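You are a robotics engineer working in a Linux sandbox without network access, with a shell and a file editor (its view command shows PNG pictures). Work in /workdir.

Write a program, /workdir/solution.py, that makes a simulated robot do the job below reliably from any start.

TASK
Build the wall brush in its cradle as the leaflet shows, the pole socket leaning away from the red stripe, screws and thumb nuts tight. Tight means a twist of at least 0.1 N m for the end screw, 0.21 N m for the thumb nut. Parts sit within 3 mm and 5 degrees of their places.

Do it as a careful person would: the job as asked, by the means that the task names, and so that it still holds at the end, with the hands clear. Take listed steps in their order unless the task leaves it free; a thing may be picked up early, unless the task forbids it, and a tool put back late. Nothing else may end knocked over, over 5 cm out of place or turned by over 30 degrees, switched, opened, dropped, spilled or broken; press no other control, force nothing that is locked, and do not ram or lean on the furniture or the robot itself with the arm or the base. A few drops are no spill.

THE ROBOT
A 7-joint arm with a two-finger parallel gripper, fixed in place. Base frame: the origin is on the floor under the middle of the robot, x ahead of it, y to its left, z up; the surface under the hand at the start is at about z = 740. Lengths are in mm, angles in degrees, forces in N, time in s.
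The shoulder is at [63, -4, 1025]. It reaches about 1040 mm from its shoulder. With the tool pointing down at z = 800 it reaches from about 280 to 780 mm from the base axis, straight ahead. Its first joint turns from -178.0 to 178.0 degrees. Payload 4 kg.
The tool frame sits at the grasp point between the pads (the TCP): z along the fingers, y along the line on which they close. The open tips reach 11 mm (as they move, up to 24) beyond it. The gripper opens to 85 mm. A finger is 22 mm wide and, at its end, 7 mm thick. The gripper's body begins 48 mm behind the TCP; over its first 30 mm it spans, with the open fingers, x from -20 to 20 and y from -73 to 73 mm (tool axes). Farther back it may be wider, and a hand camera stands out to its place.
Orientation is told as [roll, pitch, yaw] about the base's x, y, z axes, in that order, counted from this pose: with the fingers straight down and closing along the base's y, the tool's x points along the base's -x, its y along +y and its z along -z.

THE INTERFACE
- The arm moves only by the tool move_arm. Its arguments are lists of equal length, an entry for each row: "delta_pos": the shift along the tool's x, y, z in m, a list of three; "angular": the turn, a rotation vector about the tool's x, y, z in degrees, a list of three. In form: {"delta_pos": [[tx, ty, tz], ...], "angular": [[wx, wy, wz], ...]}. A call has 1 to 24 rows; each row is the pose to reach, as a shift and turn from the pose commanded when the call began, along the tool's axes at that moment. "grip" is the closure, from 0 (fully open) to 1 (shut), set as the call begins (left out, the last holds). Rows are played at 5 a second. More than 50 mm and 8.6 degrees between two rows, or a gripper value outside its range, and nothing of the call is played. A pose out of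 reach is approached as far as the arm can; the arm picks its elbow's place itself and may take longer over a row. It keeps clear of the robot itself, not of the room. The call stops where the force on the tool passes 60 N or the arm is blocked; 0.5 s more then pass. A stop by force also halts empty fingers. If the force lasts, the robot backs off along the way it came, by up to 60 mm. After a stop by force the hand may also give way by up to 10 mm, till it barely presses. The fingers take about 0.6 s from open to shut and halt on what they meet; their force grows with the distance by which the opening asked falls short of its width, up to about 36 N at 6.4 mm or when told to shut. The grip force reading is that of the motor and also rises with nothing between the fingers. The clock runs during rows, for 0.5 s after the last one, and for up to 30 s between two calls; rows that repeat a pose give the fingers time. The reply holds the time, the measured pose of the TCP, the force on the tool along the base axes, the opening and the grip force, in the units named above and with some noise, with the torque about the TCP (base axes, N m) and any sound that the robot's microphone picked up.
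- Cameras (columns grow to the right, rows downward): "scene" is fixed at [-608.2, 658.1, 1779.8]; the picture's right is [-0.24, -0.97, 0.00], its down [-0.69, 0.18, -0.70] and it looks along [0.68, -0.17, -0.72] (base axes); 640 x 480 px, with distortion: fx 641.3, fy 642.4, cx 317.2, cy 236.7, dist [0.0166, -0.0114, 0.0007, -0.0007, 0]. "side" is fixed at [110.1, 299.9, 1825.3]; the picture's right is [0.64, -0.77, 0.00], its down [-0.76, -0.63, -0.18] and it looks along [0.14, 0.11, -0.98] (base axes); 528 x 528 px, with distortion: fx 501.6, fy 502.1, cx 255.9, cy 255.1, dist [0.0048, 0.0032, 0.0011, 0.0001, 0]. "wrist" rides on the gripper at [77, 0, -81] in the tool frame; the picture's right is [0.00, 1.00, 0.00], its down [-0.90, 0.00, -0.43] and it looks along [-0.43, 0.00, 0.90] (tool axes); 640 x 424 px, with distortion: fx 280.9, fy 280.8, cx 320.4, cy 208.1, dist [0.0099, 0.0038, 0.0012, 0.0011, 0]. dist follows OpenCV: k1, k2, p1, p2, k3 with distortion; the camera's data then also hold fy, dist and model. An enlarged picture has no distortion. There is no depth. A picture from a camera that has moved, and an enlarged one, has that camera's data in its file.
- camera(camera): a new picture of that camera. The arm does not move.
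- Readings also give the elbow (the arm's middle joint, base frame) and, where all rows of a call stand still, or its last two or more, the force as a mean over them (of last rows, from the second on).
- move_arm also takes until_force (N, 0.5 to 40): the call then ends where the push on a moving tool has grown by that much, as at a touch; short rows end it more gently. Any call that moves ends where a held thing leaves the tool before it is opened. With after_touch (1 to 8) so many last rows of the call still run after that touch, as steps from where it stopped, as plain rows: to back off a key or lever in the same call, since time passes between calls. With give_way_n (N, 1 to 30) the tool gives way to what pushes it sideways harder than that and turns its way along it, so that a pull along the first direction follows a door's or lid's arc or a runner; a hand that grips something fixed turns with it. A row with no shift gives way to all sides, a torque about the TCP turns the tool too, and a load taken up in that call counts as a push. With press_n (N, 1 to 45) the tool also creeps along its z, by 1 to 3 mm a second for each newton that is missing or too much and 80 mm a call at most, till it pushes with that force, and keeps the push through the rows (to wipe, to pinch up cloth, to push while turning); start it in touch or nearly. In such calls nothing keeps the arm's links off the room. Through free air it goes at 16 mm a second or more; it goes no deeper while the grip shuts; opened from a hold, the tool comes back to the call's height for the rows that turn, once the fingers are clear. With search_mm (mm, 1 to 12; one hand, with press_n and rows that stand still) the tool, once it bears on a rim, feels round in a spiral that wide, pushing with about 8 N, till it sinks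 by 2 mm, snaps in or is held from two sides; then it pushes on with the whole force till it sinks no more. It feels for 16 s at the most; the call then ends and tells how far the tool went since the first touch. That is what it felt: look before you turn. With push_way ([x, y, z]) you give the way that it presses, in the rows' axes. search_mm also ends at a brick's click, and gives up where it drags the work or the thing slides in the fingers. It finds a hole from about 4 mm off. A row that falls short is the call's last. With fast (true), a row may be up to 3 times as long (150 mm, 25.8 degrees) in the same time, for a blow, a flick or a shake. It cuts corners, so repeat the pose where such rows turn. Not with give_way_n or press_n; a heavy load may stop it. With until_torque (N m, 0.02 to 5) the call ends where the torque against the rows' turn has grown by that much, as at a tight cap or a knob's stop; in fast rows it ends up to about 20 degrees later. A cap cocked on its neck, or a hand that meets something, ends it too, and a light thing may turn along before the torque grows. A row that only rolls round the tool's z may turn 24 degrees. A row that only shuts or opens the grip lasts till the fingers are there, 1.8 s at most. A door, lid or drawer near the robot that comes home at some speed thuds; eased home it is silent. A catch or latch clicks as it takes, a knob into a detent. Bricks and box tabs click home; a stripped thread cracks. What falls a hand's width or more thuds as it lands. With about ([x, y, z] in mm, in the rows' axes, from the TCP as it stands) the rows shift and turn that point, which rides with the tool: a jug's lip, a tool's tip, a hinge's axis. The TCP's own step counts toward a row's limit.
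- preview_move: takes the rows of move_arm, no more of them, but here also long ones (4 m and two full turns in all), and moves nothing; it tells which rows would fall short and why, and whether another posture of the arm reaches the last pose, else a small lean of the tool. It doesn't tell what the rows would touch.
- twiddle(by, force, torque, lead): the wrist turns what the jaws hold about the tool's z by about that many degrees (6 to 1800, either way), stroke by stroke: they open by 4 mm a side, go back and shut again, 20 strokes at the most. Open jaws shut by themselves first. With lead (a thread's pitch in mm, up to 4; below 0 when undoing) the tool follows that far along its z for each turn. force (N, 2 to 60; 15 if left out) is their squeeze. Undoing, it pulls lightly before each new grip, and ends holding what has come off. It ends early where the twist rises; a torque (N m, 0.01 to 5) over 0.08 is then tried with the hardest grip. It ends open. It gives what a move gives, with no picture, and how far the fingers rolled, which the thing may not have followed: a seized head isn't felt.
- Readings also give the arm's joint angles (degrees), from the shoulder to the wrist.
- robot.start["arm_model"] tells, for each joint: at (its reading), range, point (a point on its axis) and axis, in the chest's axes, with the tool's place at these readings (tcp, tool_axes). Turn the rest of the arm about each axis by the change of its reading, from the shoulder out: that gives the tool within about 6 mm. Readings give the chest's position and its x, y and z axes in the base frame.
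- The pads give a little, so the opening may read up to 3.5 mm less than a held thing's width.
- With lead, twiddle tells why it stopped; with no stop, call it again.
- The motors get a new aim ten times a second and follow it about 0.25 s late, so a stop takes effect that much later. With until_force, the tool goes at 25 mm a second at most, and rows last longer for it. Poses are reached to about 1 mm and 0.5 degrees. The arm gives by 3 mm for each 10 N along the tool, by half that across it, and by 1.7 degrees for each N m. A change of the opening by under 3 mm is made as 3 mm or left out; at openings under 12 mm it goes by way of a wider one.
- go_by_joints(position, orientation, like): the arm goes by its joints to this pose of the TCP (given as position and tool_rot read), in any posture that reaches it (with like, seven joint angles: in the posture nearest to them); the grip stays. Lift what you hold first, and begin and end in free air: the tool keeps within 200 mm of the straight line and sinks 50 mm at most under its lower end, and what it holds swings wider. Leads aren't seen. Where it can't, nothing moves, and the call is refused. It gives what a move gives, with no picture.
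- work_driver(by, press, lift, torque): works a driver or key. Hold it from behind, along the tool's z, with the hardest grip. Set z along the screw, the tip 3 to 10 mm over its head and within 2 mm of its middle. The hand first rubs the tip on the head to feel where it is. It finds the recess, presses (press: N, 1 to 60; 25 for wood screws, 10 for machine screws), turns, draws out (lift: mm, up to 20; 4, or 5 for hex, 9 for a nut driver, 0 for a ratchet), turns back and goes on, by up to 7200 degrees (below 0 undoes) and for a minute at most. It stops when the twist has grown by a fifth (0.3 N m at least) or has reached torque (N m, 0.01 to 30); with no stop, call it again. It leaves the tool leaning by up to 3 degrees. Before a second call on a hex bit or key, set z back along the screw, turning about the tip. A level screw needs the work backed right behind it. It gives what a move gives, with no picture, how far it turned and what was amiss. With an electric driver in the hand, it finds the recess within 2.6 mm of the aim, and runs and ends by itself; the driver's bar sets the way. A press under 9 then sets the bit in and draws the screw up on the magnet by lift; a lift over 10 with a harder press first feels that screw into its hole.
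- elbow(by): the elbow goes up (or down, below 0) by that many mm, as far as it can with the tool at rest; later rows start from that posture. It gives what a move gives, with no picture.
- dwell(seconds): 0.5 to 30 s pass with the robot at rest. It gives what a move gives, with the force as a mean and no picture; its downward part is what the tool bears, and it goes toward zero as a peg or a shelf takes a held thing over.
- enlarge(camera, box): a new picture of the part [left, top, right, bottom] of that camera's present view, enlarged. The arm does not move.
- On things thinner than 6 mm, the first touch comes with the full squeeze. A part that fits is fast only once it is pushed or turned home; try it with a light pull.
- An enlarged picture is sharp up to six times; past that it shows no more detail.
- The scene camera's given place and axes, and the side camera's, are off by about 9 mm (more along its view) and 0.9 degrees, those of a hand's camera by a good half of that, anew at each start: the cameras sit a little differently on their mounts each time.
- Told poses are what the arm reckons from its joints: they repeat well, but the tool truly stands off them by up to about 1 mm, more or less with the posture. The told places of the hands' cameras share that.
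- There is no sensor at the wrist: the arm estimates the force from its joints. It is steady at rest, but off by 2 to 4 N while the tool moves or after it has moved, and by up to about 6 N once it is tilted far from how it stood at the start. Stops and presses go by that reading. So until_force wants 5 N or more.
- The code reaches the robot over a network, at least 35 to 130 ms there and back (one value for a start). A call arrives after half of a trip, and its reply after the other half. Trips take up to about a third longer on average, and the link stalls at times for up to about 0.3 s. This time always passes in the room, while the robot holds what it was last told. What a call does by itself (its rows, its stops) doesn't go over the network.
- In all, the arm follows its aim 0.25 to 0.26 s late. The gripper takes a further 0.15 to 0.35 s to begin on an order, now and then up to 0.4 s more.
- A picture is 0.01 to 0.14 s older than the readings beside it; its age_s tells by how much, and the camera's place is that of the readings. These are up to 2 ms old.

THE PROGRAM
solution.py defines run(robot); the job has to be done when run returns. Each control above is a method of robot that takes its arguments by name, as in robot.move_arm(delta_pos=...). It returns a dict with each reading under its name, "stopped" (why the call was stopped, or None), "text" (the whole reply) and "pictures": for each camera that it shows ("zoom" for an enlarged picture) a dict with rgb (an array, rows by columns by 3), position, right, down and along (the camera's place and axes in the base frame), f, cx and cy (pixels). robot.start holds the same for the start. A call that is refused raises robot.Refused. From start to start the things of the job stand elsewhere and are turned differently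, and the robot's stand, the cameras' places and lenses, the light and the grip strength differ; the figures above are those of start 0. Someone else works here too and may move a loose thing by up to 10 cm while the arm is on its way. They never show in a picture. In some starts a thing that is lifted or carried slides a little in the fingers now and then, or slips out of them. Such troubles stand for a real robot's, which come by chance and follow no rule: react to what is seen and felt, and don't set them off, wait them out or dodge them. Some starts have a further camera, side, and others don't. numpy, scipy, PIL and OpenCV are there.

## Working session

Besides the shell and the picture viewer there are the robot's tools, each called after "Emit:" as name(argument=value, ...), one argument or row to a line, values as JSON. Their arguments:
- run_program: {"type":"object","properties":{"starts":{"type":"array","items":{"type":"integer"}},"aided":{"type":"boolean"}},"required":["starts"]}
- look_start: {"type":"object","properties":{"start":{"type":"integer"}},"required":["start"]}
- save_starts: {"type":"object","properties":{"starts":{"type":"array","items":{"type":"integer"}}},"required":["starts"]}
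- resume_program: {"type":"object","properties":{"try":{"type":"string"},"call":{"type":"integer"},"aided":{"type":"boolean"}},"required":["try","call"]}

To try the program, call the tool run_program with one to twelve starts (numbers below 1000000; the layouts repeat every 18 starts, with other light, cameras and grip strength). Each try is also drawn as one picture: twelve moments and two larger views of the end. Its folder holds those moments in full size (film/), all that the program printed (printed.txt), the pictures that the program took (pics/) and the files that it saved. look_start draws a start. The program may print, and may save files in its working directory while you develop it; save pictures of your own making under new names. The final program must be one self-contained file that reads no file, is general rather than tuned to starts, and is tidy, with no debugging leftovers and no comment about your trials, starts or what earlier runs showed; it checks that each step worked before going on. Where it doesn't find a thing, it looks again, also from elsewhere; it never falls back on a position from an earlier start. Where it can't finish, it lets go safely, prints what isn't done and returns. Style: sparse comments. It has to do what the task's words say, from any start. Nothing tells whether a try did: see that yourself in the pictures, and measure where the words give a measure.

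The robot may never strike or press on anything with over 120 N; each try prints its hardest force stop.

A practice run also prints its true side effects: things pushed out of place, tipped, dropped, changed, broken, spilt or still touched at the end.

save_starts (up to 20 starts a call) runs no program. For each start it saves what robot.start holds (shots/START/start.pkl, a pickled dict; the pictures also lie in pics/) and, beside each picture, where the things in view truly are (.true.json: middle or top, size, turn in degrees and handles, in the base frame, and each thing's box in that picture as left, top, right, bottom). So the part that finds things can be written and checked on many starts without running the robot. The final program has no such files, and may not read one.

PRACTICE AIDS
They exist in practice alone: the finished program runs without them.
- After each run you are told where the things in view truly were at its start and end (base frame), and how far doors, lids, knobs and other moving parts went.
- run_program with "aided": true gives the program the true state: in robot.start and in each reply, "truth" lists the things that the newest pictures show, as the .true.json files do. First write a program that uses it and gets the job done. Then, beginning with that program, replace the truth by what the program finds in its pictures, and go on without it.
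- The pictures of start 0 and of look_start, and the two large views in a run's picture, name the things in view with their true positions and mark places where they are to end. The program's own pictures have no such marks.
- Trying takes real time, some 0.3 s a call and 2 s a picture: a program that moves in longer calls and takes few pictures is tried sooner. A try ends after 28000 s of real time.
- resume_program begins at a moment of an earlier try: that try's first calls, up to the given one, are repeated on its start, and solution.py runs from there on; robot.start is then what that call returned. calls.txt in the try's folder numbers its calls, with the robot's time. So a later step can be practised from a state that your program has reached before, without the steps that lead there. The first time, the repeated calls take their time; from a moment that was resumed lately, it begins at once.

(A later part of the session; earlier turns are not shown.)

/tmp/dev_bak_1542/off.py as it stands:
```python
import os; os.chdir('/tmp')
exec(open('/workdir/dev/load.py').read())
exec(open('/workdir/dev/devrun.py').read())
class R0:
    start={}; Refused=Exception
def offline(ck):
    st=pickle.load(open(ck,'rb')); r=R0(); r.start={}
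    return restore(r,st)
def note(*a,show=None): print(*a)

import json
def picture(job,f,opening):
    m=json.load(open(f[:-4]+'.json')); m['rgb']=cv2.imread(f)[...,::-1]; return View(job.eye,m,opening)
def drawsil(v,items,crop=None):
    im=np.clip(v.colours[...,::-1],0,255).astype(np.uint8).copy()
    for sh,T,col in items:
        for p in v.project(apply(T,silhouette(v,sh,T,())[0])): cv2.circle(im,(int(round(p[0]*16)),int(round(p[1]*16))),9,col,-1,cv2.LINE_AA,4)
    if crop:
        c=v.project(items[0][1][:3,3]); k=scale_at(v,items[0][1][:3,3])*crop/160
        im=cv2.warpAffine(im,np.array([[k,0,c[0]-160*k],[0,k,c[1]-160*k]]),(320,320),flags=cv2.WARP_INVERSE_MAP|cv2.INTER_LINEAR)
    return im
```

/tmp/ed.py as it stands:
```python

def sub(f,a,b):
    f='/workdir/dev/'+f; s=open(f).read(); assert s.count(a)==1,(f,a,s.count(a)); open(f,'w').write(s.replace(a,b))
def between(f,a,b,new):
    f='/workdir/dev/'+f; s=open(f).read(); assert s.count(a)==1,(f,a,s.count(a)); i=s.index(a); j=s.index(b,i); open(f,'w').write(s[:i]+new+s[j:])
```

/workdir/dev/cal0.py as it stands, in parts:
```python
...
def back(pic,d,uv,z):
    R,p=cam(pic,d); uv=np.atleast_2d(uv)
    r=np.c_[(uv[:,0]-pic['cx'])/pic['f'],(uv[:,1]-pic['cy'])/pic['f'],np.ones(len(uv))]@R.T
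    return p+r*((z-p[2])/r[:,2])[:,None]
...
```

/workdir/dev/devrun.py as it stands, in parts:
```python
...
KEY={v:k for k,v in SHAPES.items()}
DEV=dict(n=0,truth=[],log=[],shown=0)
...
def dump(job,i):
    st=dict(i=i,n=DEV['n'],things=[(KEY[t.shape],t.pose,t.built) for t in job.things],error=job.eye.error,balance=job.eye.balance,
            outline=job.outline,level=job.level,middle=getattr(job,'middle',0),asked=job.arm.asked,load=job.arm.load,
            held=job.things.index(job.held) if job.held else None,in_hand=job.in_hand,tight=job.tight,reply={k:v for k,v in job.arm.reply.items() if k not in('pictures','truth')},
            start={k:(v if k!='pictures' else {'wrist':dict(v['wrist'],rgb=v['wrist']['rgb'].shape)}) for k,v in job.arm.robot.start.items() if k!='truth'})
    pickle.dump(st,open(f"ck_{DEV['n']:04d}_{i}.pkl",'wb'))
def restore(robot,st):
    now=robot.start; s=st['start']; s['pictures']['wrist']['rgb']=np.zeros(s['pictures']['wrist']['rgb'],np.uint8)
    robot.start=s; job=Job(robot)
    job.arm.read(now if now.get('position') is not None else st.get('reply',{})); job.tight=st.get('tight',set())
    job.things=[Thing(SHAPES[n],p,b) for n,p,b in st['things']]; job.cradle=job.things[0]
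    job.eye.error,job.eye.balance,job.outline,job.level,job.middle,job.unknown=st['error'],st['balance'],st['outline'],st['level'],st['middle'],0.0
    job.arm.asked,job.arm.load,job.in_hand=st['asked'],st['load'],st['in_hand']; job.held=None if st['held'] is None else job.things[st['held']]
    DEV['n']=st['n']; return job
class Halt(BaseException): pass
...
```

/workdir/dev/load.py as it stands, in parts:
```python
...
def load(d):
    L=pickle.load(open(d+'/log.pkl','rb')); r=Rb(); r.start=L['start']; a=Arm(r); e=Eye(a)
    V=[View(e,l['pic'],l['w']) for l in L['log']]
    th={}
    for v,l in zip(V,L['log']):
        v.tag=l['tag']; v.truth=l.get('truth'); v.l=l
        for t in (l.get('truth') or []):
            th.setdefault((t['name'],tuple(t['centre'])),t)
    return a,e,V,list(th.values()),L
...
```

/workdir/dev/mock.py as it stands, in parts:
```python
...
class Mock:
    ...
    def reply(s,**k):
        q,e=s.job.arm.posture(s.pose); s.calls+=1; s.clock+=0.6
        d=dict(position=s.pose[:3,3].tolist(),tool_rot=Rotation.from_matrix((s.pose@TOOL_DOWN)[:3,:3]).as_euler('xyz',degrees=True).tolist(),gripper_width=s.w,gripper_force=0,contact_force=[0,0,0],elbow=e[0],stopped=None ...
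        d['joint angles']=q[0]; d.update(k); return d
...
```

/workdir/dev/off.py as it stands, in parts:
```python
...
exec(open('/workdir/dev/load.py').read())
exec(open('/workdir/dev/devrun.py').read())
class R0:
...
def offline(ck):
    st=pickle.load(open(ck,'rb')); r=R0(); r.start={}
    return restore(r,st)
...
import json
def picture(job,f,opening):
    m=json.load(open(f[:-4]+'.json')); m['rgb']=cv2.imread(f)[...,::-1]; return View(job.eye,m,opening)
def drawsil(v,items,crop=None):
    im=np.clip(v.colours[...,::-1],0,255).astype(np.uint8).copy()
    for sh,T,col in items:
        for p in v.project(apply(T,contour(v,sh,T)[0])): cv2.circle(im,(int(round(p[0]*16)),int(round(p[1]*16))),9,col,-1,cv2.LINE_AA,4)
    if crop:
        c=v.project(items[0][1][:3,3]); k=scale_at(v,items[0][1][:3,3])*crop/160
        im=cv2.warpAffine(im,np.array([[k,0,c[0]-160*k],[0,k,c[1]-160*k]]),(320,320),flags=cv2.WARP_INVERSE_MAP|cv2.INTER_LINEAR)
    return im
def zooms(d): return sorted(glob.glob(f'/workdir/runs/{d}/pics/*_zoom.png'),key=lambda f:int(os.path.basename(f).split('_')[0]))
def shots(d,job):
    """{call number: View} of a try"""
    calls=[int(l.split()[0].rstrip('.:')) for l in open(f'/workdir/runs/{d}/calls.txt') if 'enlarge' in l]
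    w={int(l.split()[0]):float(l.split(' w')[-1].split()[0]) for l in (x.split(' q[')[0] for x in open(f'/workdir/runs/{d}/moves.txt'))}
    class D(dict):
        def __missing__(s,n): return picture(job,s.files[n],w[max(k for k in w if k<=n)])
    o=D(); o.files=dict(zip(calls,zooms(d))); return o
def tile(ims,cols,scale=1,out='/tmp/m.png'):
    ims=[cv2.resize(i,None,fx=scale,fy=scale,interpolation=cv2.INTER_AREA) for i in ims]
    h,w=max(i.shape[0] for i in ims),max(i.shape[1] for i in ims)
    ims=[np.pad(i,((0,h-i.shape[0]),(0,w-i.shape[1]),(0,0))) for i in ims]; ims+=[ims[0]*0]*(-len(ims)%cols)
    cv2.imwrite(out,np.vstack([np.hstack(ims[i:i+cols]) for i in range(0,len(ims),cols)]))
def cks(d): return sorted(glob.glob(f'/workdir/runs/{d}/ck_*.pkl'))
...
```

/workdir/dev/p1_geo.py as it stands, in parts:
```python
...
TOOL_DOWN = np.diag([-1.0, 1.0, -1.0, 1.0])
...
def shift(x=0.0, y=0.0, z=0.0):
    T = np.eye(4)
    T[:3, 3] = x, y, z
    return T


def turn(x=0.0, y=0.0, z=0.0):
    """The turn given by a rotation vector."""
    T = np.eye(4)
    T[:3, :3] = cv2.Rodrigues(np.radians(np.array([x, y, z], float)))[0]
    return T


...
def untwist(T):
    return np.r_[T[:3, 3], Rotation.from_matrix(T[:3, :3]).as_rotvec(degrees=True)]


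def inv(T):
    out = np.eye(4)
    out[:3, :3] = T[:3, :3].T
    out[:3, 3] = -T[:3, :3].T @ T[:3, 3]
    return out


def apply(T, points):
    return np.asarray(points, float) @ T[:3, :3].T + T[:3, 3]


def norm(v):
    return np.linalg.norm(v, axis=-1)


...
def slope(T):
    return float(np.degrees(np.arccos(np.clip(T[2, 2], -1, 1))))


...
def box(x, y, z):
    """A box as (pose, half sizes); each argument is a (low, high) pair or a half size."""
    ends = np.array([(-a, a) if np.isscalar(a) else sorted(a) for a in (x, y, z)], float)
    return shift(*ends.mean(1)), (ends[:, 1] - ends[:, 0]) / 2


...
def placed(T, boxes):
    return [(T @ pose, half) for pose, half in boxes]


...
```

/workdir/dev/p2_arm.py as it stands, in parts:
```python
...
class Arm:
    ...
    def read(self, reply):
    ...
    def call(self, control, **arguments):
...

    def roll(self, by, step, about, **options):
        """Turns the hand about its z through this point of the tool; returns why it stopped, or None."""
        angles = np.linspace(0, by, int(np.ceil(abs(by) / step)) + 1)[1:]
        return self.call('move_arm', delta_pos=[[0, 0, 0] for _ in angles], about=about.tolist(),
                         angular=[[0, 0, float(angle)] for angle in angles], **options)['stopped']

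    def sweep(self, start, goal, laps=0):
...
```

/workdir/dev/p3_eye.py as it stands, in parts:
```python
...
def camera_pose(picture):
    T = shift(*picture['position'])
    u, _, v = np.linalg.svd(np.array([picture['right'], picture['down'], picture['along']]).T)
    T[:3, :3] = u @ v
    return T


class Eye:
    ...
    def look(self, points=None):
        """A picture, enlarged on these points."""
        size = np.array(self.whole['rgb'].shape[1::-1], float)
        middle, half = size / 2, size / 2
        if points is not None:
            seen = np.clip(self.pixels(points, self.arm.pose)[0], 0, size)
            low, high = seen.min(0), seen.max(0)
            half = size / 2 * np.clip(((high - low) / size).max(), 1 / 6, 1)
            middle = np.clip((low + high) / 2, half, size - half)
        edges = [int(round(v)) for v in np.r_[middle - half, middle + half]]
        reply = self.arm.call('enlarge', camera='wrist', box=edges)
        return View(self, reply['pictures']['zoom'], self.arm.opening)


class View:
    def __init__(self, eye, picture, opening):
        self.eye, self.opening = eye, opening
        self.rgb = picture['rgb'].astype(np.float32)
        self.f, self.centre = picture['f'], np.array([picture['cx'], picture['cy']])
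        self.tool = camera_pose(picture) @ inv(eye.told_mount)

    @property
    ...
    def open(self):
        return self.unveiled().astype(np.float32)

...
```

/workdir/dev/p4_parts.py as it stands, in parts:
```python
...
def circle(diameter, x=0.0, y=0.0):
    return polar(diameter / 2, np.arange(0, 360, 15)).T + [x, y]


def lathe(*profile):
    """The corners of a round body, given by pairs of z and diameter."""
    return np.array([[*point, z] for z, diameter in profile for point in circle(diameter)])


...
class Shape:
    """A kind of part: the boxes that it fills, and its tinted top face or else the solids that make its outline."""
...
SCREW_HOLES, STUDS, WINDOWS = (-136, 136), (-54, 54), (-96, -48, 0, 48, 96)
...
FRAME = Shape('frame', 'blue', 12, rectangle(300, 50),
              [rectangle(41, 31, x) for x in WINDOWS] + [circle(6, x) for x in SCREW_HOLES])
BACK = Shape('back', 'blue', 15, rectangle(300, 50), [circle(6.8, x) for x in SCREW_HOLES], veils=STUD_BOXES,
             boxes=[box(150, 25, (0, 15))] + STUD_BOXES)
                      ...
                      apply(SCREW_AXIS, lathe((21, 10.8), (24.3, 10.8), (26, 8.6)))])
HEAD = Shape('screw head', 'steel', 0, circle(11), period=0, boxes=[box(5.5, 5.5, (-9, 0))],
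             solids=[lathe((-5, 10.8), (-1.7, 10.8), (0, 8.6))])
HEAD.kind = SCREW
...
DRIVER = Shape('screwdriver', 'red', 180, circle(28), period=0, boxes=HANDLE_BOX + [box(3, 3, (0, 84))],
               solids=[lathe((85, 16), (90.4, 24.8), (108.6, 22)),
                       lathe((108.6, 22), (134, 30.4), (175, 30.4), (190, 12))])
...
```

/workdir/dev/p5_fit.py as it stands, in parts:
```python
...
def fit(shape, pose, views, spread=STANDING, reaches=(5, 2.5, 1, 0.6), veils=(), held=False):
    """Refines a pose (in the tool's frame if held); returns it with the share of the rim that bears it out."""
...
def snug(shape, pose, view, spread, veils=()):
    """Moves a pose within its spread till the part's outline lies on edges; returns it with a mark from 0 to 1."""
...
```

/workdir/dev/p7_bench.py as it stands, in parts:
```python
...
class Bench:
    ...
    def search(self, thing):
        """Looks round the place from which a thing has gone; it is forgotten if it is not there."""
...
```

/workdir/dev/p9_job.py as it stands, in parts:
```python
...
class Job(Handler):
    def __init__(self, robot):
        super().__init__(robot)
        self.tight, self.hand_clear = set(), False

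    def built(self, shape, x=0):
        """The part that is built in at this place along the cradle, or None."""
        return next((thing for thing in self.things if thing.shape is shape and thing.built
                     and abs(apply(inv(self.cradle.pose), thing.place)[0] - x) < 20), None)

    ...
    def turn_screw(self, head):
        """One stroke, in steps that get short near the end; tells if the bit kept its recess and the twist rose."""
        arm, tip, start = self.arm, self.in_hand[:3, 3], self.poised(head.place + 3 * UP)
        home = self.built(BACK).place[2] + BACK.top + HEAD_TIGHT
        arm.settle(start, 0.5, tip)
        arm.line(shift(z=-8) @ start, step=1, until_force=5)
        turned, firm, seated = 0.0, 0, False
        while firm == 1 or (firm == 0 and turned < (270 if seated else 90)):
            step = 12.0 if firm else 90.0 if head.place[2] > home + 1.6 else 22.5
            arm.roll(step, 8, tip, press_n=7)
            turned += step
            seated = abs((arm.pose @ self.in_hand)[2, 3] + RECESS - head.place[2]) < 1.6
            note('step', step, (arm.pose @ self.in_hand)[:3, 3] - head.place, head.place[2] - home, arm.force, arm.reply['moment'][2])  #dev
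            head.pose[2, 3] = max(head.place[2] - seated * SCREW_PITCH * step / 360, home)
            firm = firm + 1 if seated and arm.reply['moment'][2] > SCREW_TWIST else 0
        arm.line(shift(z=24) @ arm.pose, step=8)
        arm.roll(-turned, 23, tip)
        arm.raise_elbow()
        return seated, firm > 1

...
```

View /tmp/m.png

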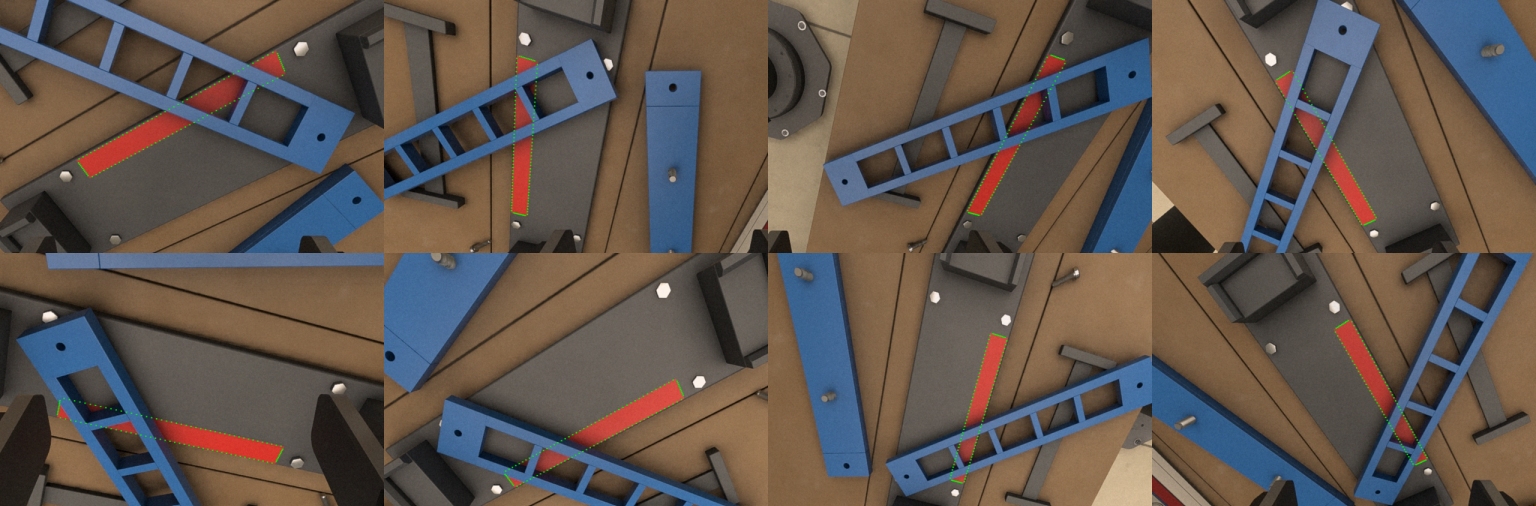

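```bash
cd /workdir; cat > /tmp/h1.py <<'E'
exec(open('/workdir/dev/off.py').read())
def note(*a,show=None): pass
job=offline('/workdir/runs/028_start54/ck_0285_12.pkl'); d='030_start54'
print(open(f'/workdir/runs/{d}/calls.txt').read()[-600:])
zs=zooms(d); ns=[289,290,306,308,311,324,337,349]; zs=zs[-len(ns):]
head=job.built(HEAD,-136); back=job.built(BACK); print(head.place,untwist(back.pose),untwist(job.cradle.pose),untwist(job.built(FRAME).pose))
for n,f in list(zip(ns,zs))[2:]:
    v=picture(job,f,27); dz={324:-.75,337:-1.5,349:-2.25}.get(n,0)
    p,m=snug(HEAD,shift(z=dz)@head.pose,v,(3,3,0.3,0,0,0))
    b,s=fit(BACK,back.pose,[v],(5,5,.05,.02,.02,.6),(4,2,1,.6))
    b2,s2=fit(BACK,back.pose,[v],(5,5,10,.02,.02,.6),(4,2,1,.6))
    print(n,json.load(open(f[:-4]+'.json')).get('age_s'),v.tool[:3,3],'head',p[:3,3],round(m,2),'hole by back',apply(b,[-136,0,15]),round(s,2),apply(b2,[-136,0,15]),round(s2,2))
E
python3 /tmp/h1.py; grep -E "remeasure back" runs/023_start54/notes.txt | head; sed -n 1,400p runs/023_start54/moves.txt | awk '$1>=25 && $1<=45' | cut -c1-220
```

```text
m
328 535.0 s move_arm
329 537.6 s move_arm
330 540.5 s move_arm
331 543.5 s move_arm
332 546.4 s move_arm
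333 548.0 s move_arm
334 552.9 s move_arm
335 555.6 s elbow
336 556.6 s move_arm
337 556.6 s enlarge
338 558.0 s move_arm
339 559.1 s move_arm
340 561.4 s move_arm
341 564.4 s move_arm
342 567.3 s move_arm
343 570.3 s move_arm
344 571.8 s move_arm
345 576.5 s move_arm
346 578.6 s elbow
347 579.5 s move_arm
348 580.4 s elbow
349 580.4 s enlarge
350 581.8 s move_arm
351 583.0 s move_arm
352 585.3 s move_arm
353 588.2 s move_arm
354 591.2 s move_arm
355 594.1 s move_arm
356 595.6 s move_arm

[234.2 565.5 816. ] [331.  470.  792.    0.   -0.  -44.6] [329.7 470.5 740.   -0.   -0.  -45. ] [329.6 471.5 780.    0.    0.  -45. ]
306 0.033 [250.3 548.6 985.1] head [235.3 567.4 815.8] 0.76 hole by back [234.3 566.1 807. ] 0.65 [234.7 566.6 805. ] 0.66
308 0.042 [234.2 564.  987. ] head [234.8 566.7 815.9] 0.64 hole by back [234.9 566.1 807. ] 0.63 [235.4 566.4 804.7] 0.65
311 0.031 [235.  566.  987.5] head [234.7 566.7 816. ] 0.73 hole by back [234.2 565.8 807. ] 0.62 [235.  566.3 804.5] 0.65
324 0.056 [235.7 565.2 986.3] head [234.7 566.6 815.2] 0.74 hole by back [234.5 565.9 807. ] 0.62 [235.1 566.3 804.7] 0.67
337 0.033 [233.3 565.9 985.7] head [235.  567.  814.5] 0.74 hole by back [234.8 566.2 807. ] 0.68 [235.4 566.6 804.5] 0.69
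349 0.027 [232.6 566.3 984.2] head [235.3 567.4 813.7] 0.73 hole by back [235.  566.5 807. ] 0.68 [235.6 566.9 804.5] 0.71
215 remeasure back 0.98 [ 1.7  0.  -0.  -0.  -0.   0.3] [true [-0.9 -0.3  0.5] y-0 t0]
217 remeasure back 0.98 [ 0.3 -0.2 -0.   0.   0.   0. ] [true [-1.   0.   0.5] y-0 t0]
25 move_arm 14 [ 301.3 -158.4  149.8] [  0.    0.3 -76.4] -> [344.0, 414.5, 929.2] [-0.2, 0.2, 5.1] F[-0.6, 0.0, 0.4] M[-0.1, 0.02, -0.09] w85.1 q[39.2, 35.1, -27.2, 84.1, 16.8, 65.2, 115.8] 
26 elbow 0 [0] [0] -> [344.1, 414.4, 929.4] [-0.1, 0.2, 5.0] F[0.2, -1.3, 0.4] M[0.18, 0.13, -0.19] w85.1 q[41.9, 34.1, -22.2, 84.3, 13.5, 64.3, 118.5] 
27 move_arm 3 [31.6 36.3 21.4] [ -0.1  -0.2 -10.9] -> [309.2, 448.1, 908.5] [0.1, -0.2, 15.9] F[-0.9, -0.8, 1.0] M[0.03, 0.0, 0.08] w85.1 q[46.1, 37.0, -24.7, 84.4, 16.6, 62.0, 121.7] 
28 elbow 0 [0] [0] -> [309.5, 447.9, 908.7] [0.1, -0.2, 15.8] F[1.2, -0.6, 0.4] M[0.07, 0.22, -0.04] w85.1 q[58.2, 34.5, -4.2, 84.9, 2.8, 60.4, 132.8] 
30 move_arm 9 [-98.7  99.    1.2] [ 0.2  0.2 44.9] -> [377.1, 570.0, 907.3] [-0.2, 0.2, -29.0] F[0.2, -1.3, 0.6] M[0.12, 0.05, 0.06] w85.1 q[63.0, 54.6, 7.0, 44.9, -6.0, 81.0, 92.9] 
32 move_arm 11 [   0.2 -279.7    0.3] [-0.2 -0.2  0.1] -> [241.5, 325.3, 908.0] [0.0, -0.1, -29.0] F[1.2, -0.6, 0.4] M[-0.03, 0.26, -0.1] w85.1 q[66.3, 18.6, 7.2, 112.4, -2.9, 49.1, 93.4] 
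34 move_arm 9 [ -0. 140.   0.] [ 0.   0.1 45.1] -> [309.3, 447.2, 908.0] [0.0, 0.1, -74.1] F[0.1, -0.4, 0.6] M[0.09, 0.0, 0.18] w85.1 q[71.3, 34.8, 17.5, 85.5, -11.4, 61.3, 54.6] 
36 move_arm 9 [78.2 78.1 30.1] [-0.  -0.1 45. ] -> [363.8, 544.1, 878.0] [0.0, -0.3, -119.2] F[0.9, -1.6, 0.6] M[0.21, -0.02, -0.12] w85.1 q[72.3, 52.5, 27.6, 58.6, -22.4, 73.8, 12.8] 
37 elbow 0 [0] [0] -> [363.7, 544.5, 878.9] [0.1, -0.1, -119.2] F[1.4, -0.9, 0.8] M[0.11, 0.1, -0.02] w85.1 q[63.9, 50.8, 7.3, 58.2, -5.9, 71.4, 3.5] 
39 move_arm 9 [-111.    -0.1  -28.9] [ 0.1  0.1 44.9] -> [309.3, 446.2, 906.5] [-0.1, 0.0, -164.3] F[0.2, -0.3, -0.3] M[0.1, 0.05, -0.02] w85.1 q[71.7, 34.9, 18.1, 85.8, -11.7, 61.1, -35.3] 
41 move_arm 9 [   0.5   -1.6 -101.5] [-0.1  0.  44.8] -> [309.0, 449.2, 1008.9] [-0.2, 0.0, 150.7] F[-0.3, -0.3, 1.1] M[0.07, -0.09, -0.01] w85.1 q[78.1, 30.9, 29.7, 74.8, -15.1, 78.0, -78.1] 
42 elbow 0 [0] [0] -> [308.8, 448.8, 1008.4] [-0.2, 0.0, 150.8] F[0.4, -0.8, -0.7] M[0.14, 0.11, -0.19] w85.1 q[63.4, 29.3, 4.4, 74.3, -2.3, 76.3, -88.3] 
44 move_arm 9 [  1.1   1.  100.4] [-0.2  0.1 44.9] -> [310.1, 447.4, 907.7] [0.2, 0.2, 106.0] F[-0.7, -0.6, 0.0] M[0.11, -0.07, -0.15] w85.1 q[69.5, 34.9, 14.5, 85.0, -9.4, 61.6, -127.0] 
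```

```bash
cd /workdir; cat >> /tmp/h1.py <<'E'
f=zs[3]; print(open(f[:-4]+'.json').read()); print(untwist(job.eye.told_mount)); st=pickle.load(open('/workdir/runs/028_start54/ck_0285_12.pkl','rb')); print(st['start']['position'],st['start']['tool_rot'],{k:v for k,v in st['start']['pictures']['wrist'].items() if k!='rgb'})
v=picture(job,f,27); ih=shift(-.6,.6,154.9)@turn(x=180)
for sp in (2,3):
  p,m=snug(HEAD,head.pose,v,(sp,sp,0.3,0,0,0),placed(v.tool@ih,DRIVER.boxes)); print(p[:3,3],m)
for f in zs: print(f,untwist(picture(job,f,27).tool@TOOL_DOWN))
E
python3 /tmp/h1.py | tail -14
```

```text
349 0.027 [232.6 566.3 984.2] head [235.3 567.4 813.7] 0.73 hole by back [235.  566.5 807. ] 0.68 [235.6 566.9 804.5] 0.71
{"position": [162.9, 538.4, 1068.5], "right": [-0.3432, 0.9393, -0.0009], "down": [0.8473, 0.31, 0.4313], "along": [0.4054, 0.1473, -0.9022], "f": 1668.7, "cx": 313.8, "cy": 452.4, "age_s": 0.042}
[ 75.7   0.4 -81.6 -19.9 -20.1  88.3]
[-80.7, 454.8, 1055.2] [0.1, 0.0, 0.0] {'position': array([-156.4,  455.1, 1136.8]), 'right': array([-0.,  1., -0.]), 'down': array([0.9, 0. , 0.4]), 'along': array([ 0.4,  0. , -0.9]), 'f': 280.9, 'cx': 320.4, 'cy': 208.1, 'fy': 280.8, 'dist': array([0., 0., 0., 0., 0.]), 'model': 'radial', 'age_s': 0.024}
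[235.8 567.  815.9] 0.7873421804321371
[235.8 567.  816. ] 0.7867974774605251
/workdir/runs/030_start54/pics/333_zoom.png [557.9 122.7 966.2  -0.3   0.2  50.8]
/workdir/runs/030_start54/pics/334_zoom.png [557.9 122.7 966.2  -0.3   0.2  50.8]
/workdir/runs/030_start54/pics/351_zoom.png [250.3 548.6 985.1   0.1  -0.1  20. ]
/workdir/runs/030_start54/pics/353_zoom.png [234.2 564.  987.    0.1  -0.   20. ]
/workdir/runs/030_start54/pics/356_zoom.png [235.  566.  987.5   0.1  -0.   20. ]
/workdir/runs/030_start54/pics/370_zoom.png [235.7 565.2 986.3   0.3   0.1  20.4]
/workdir/runs/030_start54/pics/384_zoom.png [233.3 565.9 985.7   0.2  -0.   20.1]
/workdir/runs/030_start54/pics/397_zoom.png [232.6 566.3 984.2  -0.2   0.1  20.1]
```

```bash
cd /workdir; cat > /tmp/h2.py <<'E'
exec(open('/workdir/dev/off.py').read())
def note(*a,show=None): pass
TOP=Shape('t','steel',0,circle(9),period=0,solids=[lathe((0,8.6))])
ims=[]
for d in sorted(os.listdir('/workdir/runs')):
    if not d.startswith('023'): continue
    job=offline(cks(d)[-1]); 
    if not job.things: continue
    S=shots(d,job)
    # mount offset
    P={}
    for l in open(f'/workdir/runs/{d}/moves.txt'):
        m=re.search(r'-> (\[.*?\]) (\[.*?\])',l); T=shift(*eval(m[1])); T[:3,:3]=Rotation.from_euler('xyz',eval(m[2]),degrees=True).as_matrix(); P[int(l.split()[0])]=T@TOOL_DOWN
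    D=[]
    for n,f in list(S.files.items())[:40]:
        if n-1 in P: D.append(untwist(inv(P[n-1])@camera_pose(json.load(open(f[:-4]+'.json')))@inv(job.eye.told_mount)))
    print(d,np.mean(D,0),np.std(D,0))
    L=[int(l.split()[0]) for l in open(f'/workdir/runs/{d}/notes.txt') if l.split()[1:2]==['head']]
    for n in L:
        v=S[n]
        if slope(v.tool@TOOL_DOWN)>5: continue
        h=min((t for t in job.things if t.shape is HEAD),key=lambda t:norm(t.place-v.tool[:3,3])).pose.copy(); h[2,3]=816
        veil=placed(v.tool@shift(0,0,154)@turn(x=180),DRIVER.boxes)
        p,m=snug(HEAD,h,v,(2,2,.3,0,0,0),veil); q,m2=snug(TOP,p,v,(1.5,1.5,0,0,0,0),veil)
        print('   ',n,round(m,2),round(m2,2),(v.tool[:3,:3].T@(q-p)[:3,3])[:2])
        ims.append(drawsil(v,[(HEAD,p,(0,255,0)),(TOP,q,(0,0,255))],crop=10)); break
tile(ims,5,0.9)
E
python3 /tmp/h2.py
```

```text
023_start37 [-0.5 -0.6  0.2 -0.  -0.   0. ] [1.2 0.7 0.2 0.  0.  0. ]
    319 0.73 0.86 [0.1 0. ]
023_start38 [ 0.5  0.9  0.1 -0.   0.1 -0. ] [0.8 0.5 0.2 0.1 0.  0. ]
    263 0.78 0.86 [0.9 0.1]
023_start39 [-0.3  0.2  0.1  0.  -0.  -0. ] [0.5 0.7 0.2 0.  0.  0. ]
    280 0.75 0.89 [-0.3  0. ]
023_start41 [ 0.8 -0.6 -0.  -0.  -0.  -0. ] [0.7 0.9 0.3 0.  0.  0. ]
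023_start42 [ 1.  -0.1 -0.2 -0.2 -0.  -0. ] [0.7 1.  0.2 0.1 0.1 0. ]
    317 0.8 0.87 [ 0.8 -0. ]
023_start45 [-0.5  0.4 -0.  -0.1  0.   0. ] [0.7 1.1 0.2 0.  0.1 0. ]
023_start48 [ 1.   0.1 -0.2 -0.   0.  -0. ] [0.7 0.9 0.2 0.  0.  0. ]
    280 0.75 0.86 [0.7 0.1]
023_start49 [ 1.1 -0.1  0.3 -0.   0.1 -0. ] [0.9 1.  0.2 0.  0.  0. ]
    359 0.77 0.88 [0.9 0.1]
023_start51 [-0.3  0.8  0.1 -0.   0.   0. ] [0.5 0.6 0.2 0.1 0.  0. ]
    327 0.74 0.87 [ 0.6 -0. ]
023_start52 [-0.  -0.6 -0.2  0.  -0.   0. ] [0.6 0.6 0.2 0.  0.1 0. ]
    267 0.75 0.87 [0.6 0. ]
023_start54 [ 0.9  0.1  0.1 -0.1 -0.  -0. ] [0.7 0.7 0.2 0.1 0.1 0. ]
023_start61 [ 0.2  1.1  0.  -0.   0.1  0. ] [1.  0.7 0.3 0.  0.  0. ]
    303 0.77 0.89 [0.7 0. ]
```

View /tmp/m.png

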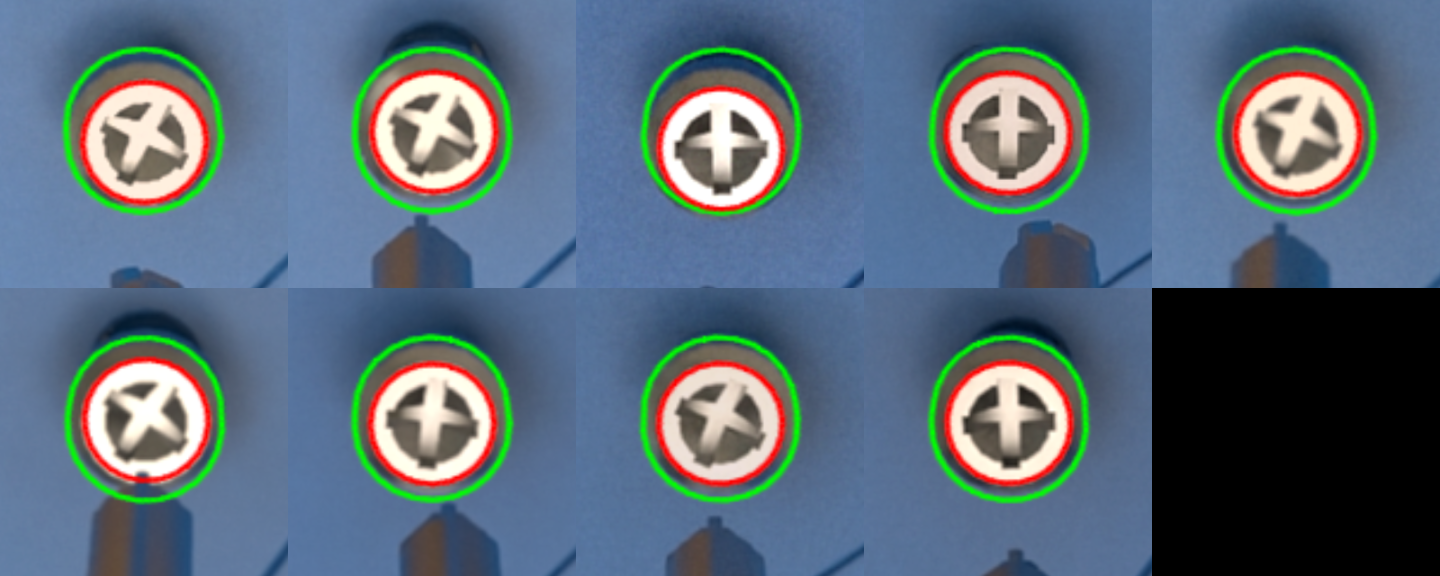

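```bash
cd /workdir; cat > /tmp/h3.py <<'E'
exec(open('/workdir/dev/off.py').read())
np.set_printoptions(precision=2)
def note(*a,show=None): pass
for d in sorted(os.listdir('/workdir/runs')):
    if not d.startswith('023'): continue
    job=offline(cks(d)[-1]); S=shots(d,job); P={}; Q={}
    for l in open(f'/workdir/runs/{d}/moves.txt'):
        m=re.search(r'-> (\[.*?\]) (\[.*?\])',l); T=shift(*eval(m[1])); T[:3,:3]=Rotation.from_euler('xyz',eval(m[2]),degrees=True).as_matrix(); P[int(l.split()[0])]=T@TOOL_DOWN
    A=[];B=[];R=[]
    for n,f in S.files.items():
        if n-1 in P:
            C=camera_pose(json.load(open(f[:-4]+'.json'))); T=P[n-1]
            A.append(np.c_[T[:3,:3],np.eye(3)]); B.append(C[:3,3]-T[:3,3]); R.append(untwist(inv(T)@C@inv(job.eye.told_mount))[3:])
    A=np.concatenate(A);B=np.concatenate(B); x=np.linalg.lstsq(A,B,rcond=None)[0]
    r=(A@x-B).reshape(-1,3)
    print(d,len(r),'mount',x[:3],'base',x[3:],'res',r.std(0),np.abs(r).max(0),'rot',np.mean(R,0),np.std(R,0),'told',job.eye.told_mount[:3,3])
E
python3 /tmp/h3.py
```

```text
023_start37 77 mount [ 76.87   0.   -81.51] base [-0.86  1.05  0.01] res [0.17 0.16 0.18] [0.52 0.41 0.52] rot [ 0.   -0.01  0.04] [0.04 0.04 0.03] told [ 77.7    0.66 -81.8 ]
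023_start38 74 mount [ 76.9   -0.02 -81.58] base [ 0.65 -0.72 -0.05] res [0.16 0.17 0.19] [0.38 0.5  0.6 ] rot [-0.02  0.06  0.  ] [0.05 0.05 0.03] told [ 76.3   -0.66 -81.5 ]
023_start39 91 mount [ 76.91   0.02 -81.47] base [-0.61 -0.77  0.05] res [0.15 0.18 0.17] [0.48 0.51 0.58] rot [ 0.03 -0.01  0.  ] [0.04 0.04 0.03] told [ 77.2  -0.7 -81.6]
023_start41 92 mount [ 76.86   0.03 -81.6 ] base [ 0.59  0.94 -0.05] res [0.15 0.2  0.19] [0.44 0.66 0.41] rot [-0.04 -0.   -0.01] [0.04 0.04 0.03] told [ 76.3    0.83 -81.4 ]
023_start42 92 mount [ 76.92   0.02 -81.58] base [ 1.16  0.67 -0.06] res [0.16 0.17 0.16] [0.48 0.47 0.48] rot [-0.17 -0.01 -0.04] [0.11 0.13 0.04] told [ 75.66   0.96 -81.43]
023_start45 32 mount [ 76.85  -0.07 -81.15] base [-1.22 -0.52  0.41] res [0.16 0.19 0.2 ] [0.37 0.51 0.45] rot [-0.06  0.03  0.03] [0.04 0.05 0.03] told [ 77.94  -0.4  -81.46]
023_start48 77 mount [ 76.88   0.02 -81.45] base [1.23 0.57 0.09] res [0.15 0.15 0.2 ] [0.4  0.34 0.6 ] rot [-0.04  0.02 -0.04] [0.04 0.05 0.03] told [ 75.54   0.73 -81.37]
023_start49 675 mount [ 76.87   0.02 -81.37] base [1.3  0.53 0.17] res [0.18 0.18 0.18] [0.56 0.85 0.66] rot [-0.04  0.06 -0.02] [0.04 0.05 0.03] told [ 75.6    0.64 -81.7 ]
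023_start51 90 mount [ 76.88  -0.   -81.43] base [-0.14 -1.01  0.06] res [0.17 0.15 0.18] [0.58 0.46 0.42] rot [-0.    0.03  0.03] [0.05 0.05 0.03] told [ 76.9   -1.26 -81.5 ]
023_start52 91 mount [ 76.88  -0.03 -81.29] base [0.01 0.92 0.2 ] res [0.18 0.18 0.21] [0.48 0.39 0.76] rot [ 0.03 -0.    0.01] [0.05 0.05 0.03] told [ 77.04   0.77 -81.27]
023_start54 87 mount [ 76.92   0.03 -81.55] base [ 1.    0.32 -0.01] res [0.16 0.17 0.17] [0.44 0.53 0.36] rot [-0.1   0.   -0.01] [0.06 0.07 0.03] told [ 75.7    0.44 -81.6 ]
023_start61 87 mount [ 76.88   0.   -81.42] base [ 0.42 -1.15  0.09] res [0.18 0.19 0.2 ] [0.52 0.48 0.65] rot [-0.03  0.06  0.02] [0.04 0.04 0.04] told [ 76.49  -1.12 -81.5 ]
```

```bash
cd /workdir; cp -r dev /tmp/dev_bak_030
cat > /tmp/e1.py <<'E'
exec(open('/tmp/ed.py').read())
sub('p3_eye.py',"return View(self, reply['pictures']['zoom'], self.arm.opening)","return View(self, reply['pictures']['zoom'], self.arm.pose, self.arm.opening)")
sub('p3_eye.py',"""    def __init__(self, eye, picture, opening):
        self.eye, self.opening = eye, opening""","""    def __init__(self, eye, picture, tool, opening):
        self.eye, self.tool, self.opening = eye, tool, opening""")
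sub('p3_eye.py',"        self.tool = camera_pose(picture) @ inv(eye.told_mount)\n","")
sub('p4_parts.py',"""HEAD = Shape('screw head', 'steel', 0, circle(11), period=0, boxes=[box(5.5, 5.5, (-9, 0))],
             solids=[lathe((-5, 10.8), (-1.7, 10.8), (0, 8.6))])""","""HEAD = Shape('screw head', 'steel', 0, circle(11), period=0, boxes=[box(5.5, 5.5, (-9, 0))], solids=[lathe((0, 8.6))])""")
sub('p2_arm.py','''    def roll(self, by, step, about, **options):
        """Turns the hand about its z through this point of the tool; returns why it stopped, or None."""
        angles = np.linspace(0, by, int(np.ceil(abs(by) / step)) + 1)[1:]
        return self.call('move_arm', delta_pos=[[0, 0, 0] for _ in angles], about=about.tolist(),
                         angular=[[0, 0, float(angle)] for angle in angles], **options)['stopped']
''','''    def roll(self, by, step, **options):
        """Turns the hand about its z in rows of this step."""
        angles = np.linspace(0, by, int(np.ceil(abs(by) / step)) + 1)[1:]
        self.call('move_arm', delta_pos=[[0, 0, 0] for _ in angles],
                  angular=[[0, 0, float(angle)] for angle in angles], **options)
''')
sub('p9_job.py',"arm.roll(step, 8, tip, press_n=7)","arm.roll(step, 8, about=tip.tolist(), press_n=7)")
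sub('p9_job.py',"arm.roll(-turned, 23, tip)","arm.roll(-turned, 23)")
sub('devrun.py',"st=dict(i=i,","st=dict(v2=1,i=i,")
sub('devrun.py',"    DEV['n']=st['n']; return job","""    if 'v2' not in st:
        m=job.eye.told_mount.copy(); m[:3,3]=76.9,0,-81.5; b=TOOL_DOWN[:3,:3]@(job.eye.told_mount-m)[:3,3]
        job.eye.error=inv(job.eye.told_mount)@m@job.eye.error
        for t in job.things: t.pose=shift(*-b)@t.pose
    DEV['n']=st['n']; return job""")
sub('off.py',"def picture(job,f,opening):","def picture(job,f,opening,tool):")
sub('off.py',"return View(job.eye,m,opening)","return View(job.eye,m,tool,opening)")
sub('off.py',"""    class D(dict):
        def __missing__(s,n): return picture(job,s.files[n],w[max(k for k in w if k<=n)])""","""    P={}
    for l in open(f'/workdir/runs/{d}/moves.txt'):
        m=re.search(r'-> (\\[.*?\\]) (\\[.*?\\])',l); T=shift(*eval(m[1])); T[:3,:3]=Rotation.from_euler('xyz',eval(m[2]),degrees=True).as_matrix(); P[int(l.split()[0])]=T@TOOL_DOWN
    class D(dict):
        def __missing__(s,n): k=max(k for k in w if k<=n); return picture(job,s.files[n],w[k],P[k])""")
sub('off.py',"o.files=dict(zip(calls,zooms(d)))","o.files=dict(list(zip(calls[::-1],zooms(d)[::-1]))[::-1])")
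sub('load.py',"V=[View(e,l['pic'],l['w']) for l in L['log']]","V=[View(e,l['pic'],camera_pose(l['pic'])@inv(e.told_mount),l['w']) for l in L['log']]")
E
python3 /tmp/e1.py; grep -n "View(" dev/*.py | cut -c1-150
cat > /tmp/h2.py <<'E'
exec(open('/workdir/dev/off.py').read())
def note(*a,show=None): pass
ims=[]
for d in sorted(os.listdir('/workdir/runs')):
    if not d.startswith(('023','030')): continue
    job=offline(cks(d)[-1] if cks(d) else '/workdir/runs/028_start54/ck_0285_12.pkl')
    if not job.built(BACK): continue
    S=shots(d,job); back=job.built(BACK); out=[]
    L=[int(l.split()[0]) for l in open(f'/workdir/runs/{d}/notes.txt') if l.split()[1:2]==['head']]
    for n in L[:4]:
        v=S[n]; steep=slope(v.tool@TOOL_DOWN)<5
        h=min((back.pose@shift(x,0,24) for x in SCREW_HOLES),key=lambda t:norm(t[:3,3]-v.tool[:3,3]))
        veil=placed(v.tool@shift(0,0,154)@turn(x=180),DRIVER.boxes) if steep else ()
        p,m=snug(HEAD,h,v,(3,3,.3,0,0,0),veil); _,m2=snug(HEAD,h@shift(-12*np.sign(apply(inv(back.pose),h[:3,3])[0])),v,(3,3,.3,0,0,0),veil)
        out.append(f"{n}{'S' if steep else 'h'} {m:.2f}/{m2:.2f} {(inv(h)@p)[:2,3].round(1)}")
        if not steep and len(ims)<10: ims.append(drawsil(v,[(HEAD,p,(0,0,255))],crop=12))
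    print(d,*out)
tile(ims,5,0.8)
E
python3 /tmp/h2.py
```

```text
dev/load.py:8:    V=[View(e,l['pic'],camera_pose(l['pic'])@inv(e.told_mount),l['w']) for l in L['log']]
dev/off.py:13:    m=json.load(open(f[:-4]+'.json')); m['rgb']=cv2.imread(f)[...,::-1]; return View(job.eye,m,tool,opening)
dev/p3_eye.py:52:        return View(self, reply['pictures']['zoom'], self.arm.pose, self.arm.opening)
023_start37 274h 0.73/0.18 [0.2 0.5] 299h 0.88/0.24 [0.  0.4] 319S 0.86/0.30 [0.9 1.1] 336S 0.87/0.19 [0.4 0.4]
023_start38 217h 0.59/0.19 [-4.1  0.4] 244h 0.82/0.64 [-2.9 -4.6] 263S 0.86/0.32 [ 1.1 -1. ] 279S 0.88/0.19 [-2. -5.]
023_start39 237h 0.66/0.28 [ 1.7 -0.5] 259h 0.68/0.19 [1.1 0.3] 280S 0.89/0.27 [ 1.6 -0.2] 297S 0.88/0.19 [ 1.5 -0.8]
023_start41 331h 0.74/0.18 [-0.7 -1.9]
023_start42 270h 0.75/0.17 [-0.2  3.4] 295h 0.71/0.21 [-2.5  2.9] 317S 0.88/0.00 [-0.6  0.6] 333S 0.87/0.19 [-0.7  0.3]
023_start48 231h 0.72/0.21 [-2.7 -2.3] 257h 0.73/0.17 [0.6 2.2] 280S 0.86/0.23 [ 0.2 -1.1] 304S 0.86/0.19 [0.5 1. ]
023_start49 316h 0.87/0.19 [-0.1 -0.4] 337h 0.71/0.17 [ 1.8 -0.1] 359S 0.88/0.27 [ 0.8 -0.8] 372S 0.87/0.22 [ 0.4 -1.4]
023_start51 267h 0.66/0.17 [-0.4 -1.1] 308h 0.87/0.27 [-0.8  3.1] 327S 0.87/0.24 [ 0.  -1.5] 341S 0.86/0.17 [ 0.7 -1.2]
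023_start52 226h 0.67/0.16 [-2.3  0.6] 247h 0.85/0.26 [-2.3  0.9] 267S 0.87/0.34 [-1.  2.] 284S 0.86/0.20 [-0.8  0.9]
023_start54 239h 0.66/0.18 [-1.2  1.1] 281h 0.26/0.22 [3.1 2.9] 283h 0.40/0.34 [0.6 2.1] 285h 0.40/0.32 [0.9 2.7]
023_start61 260h 0.86/0.23 [-1.9 -0.1] 285h 0.87/0.28 [-1.5  0.6] 303S 0.89/0.22 [-0.3 -0.1] 317S 0.90/0.20 [ 0.1 -1. ]
030_start54 308S 0.80/0.22 [-0.2  1.7]
```

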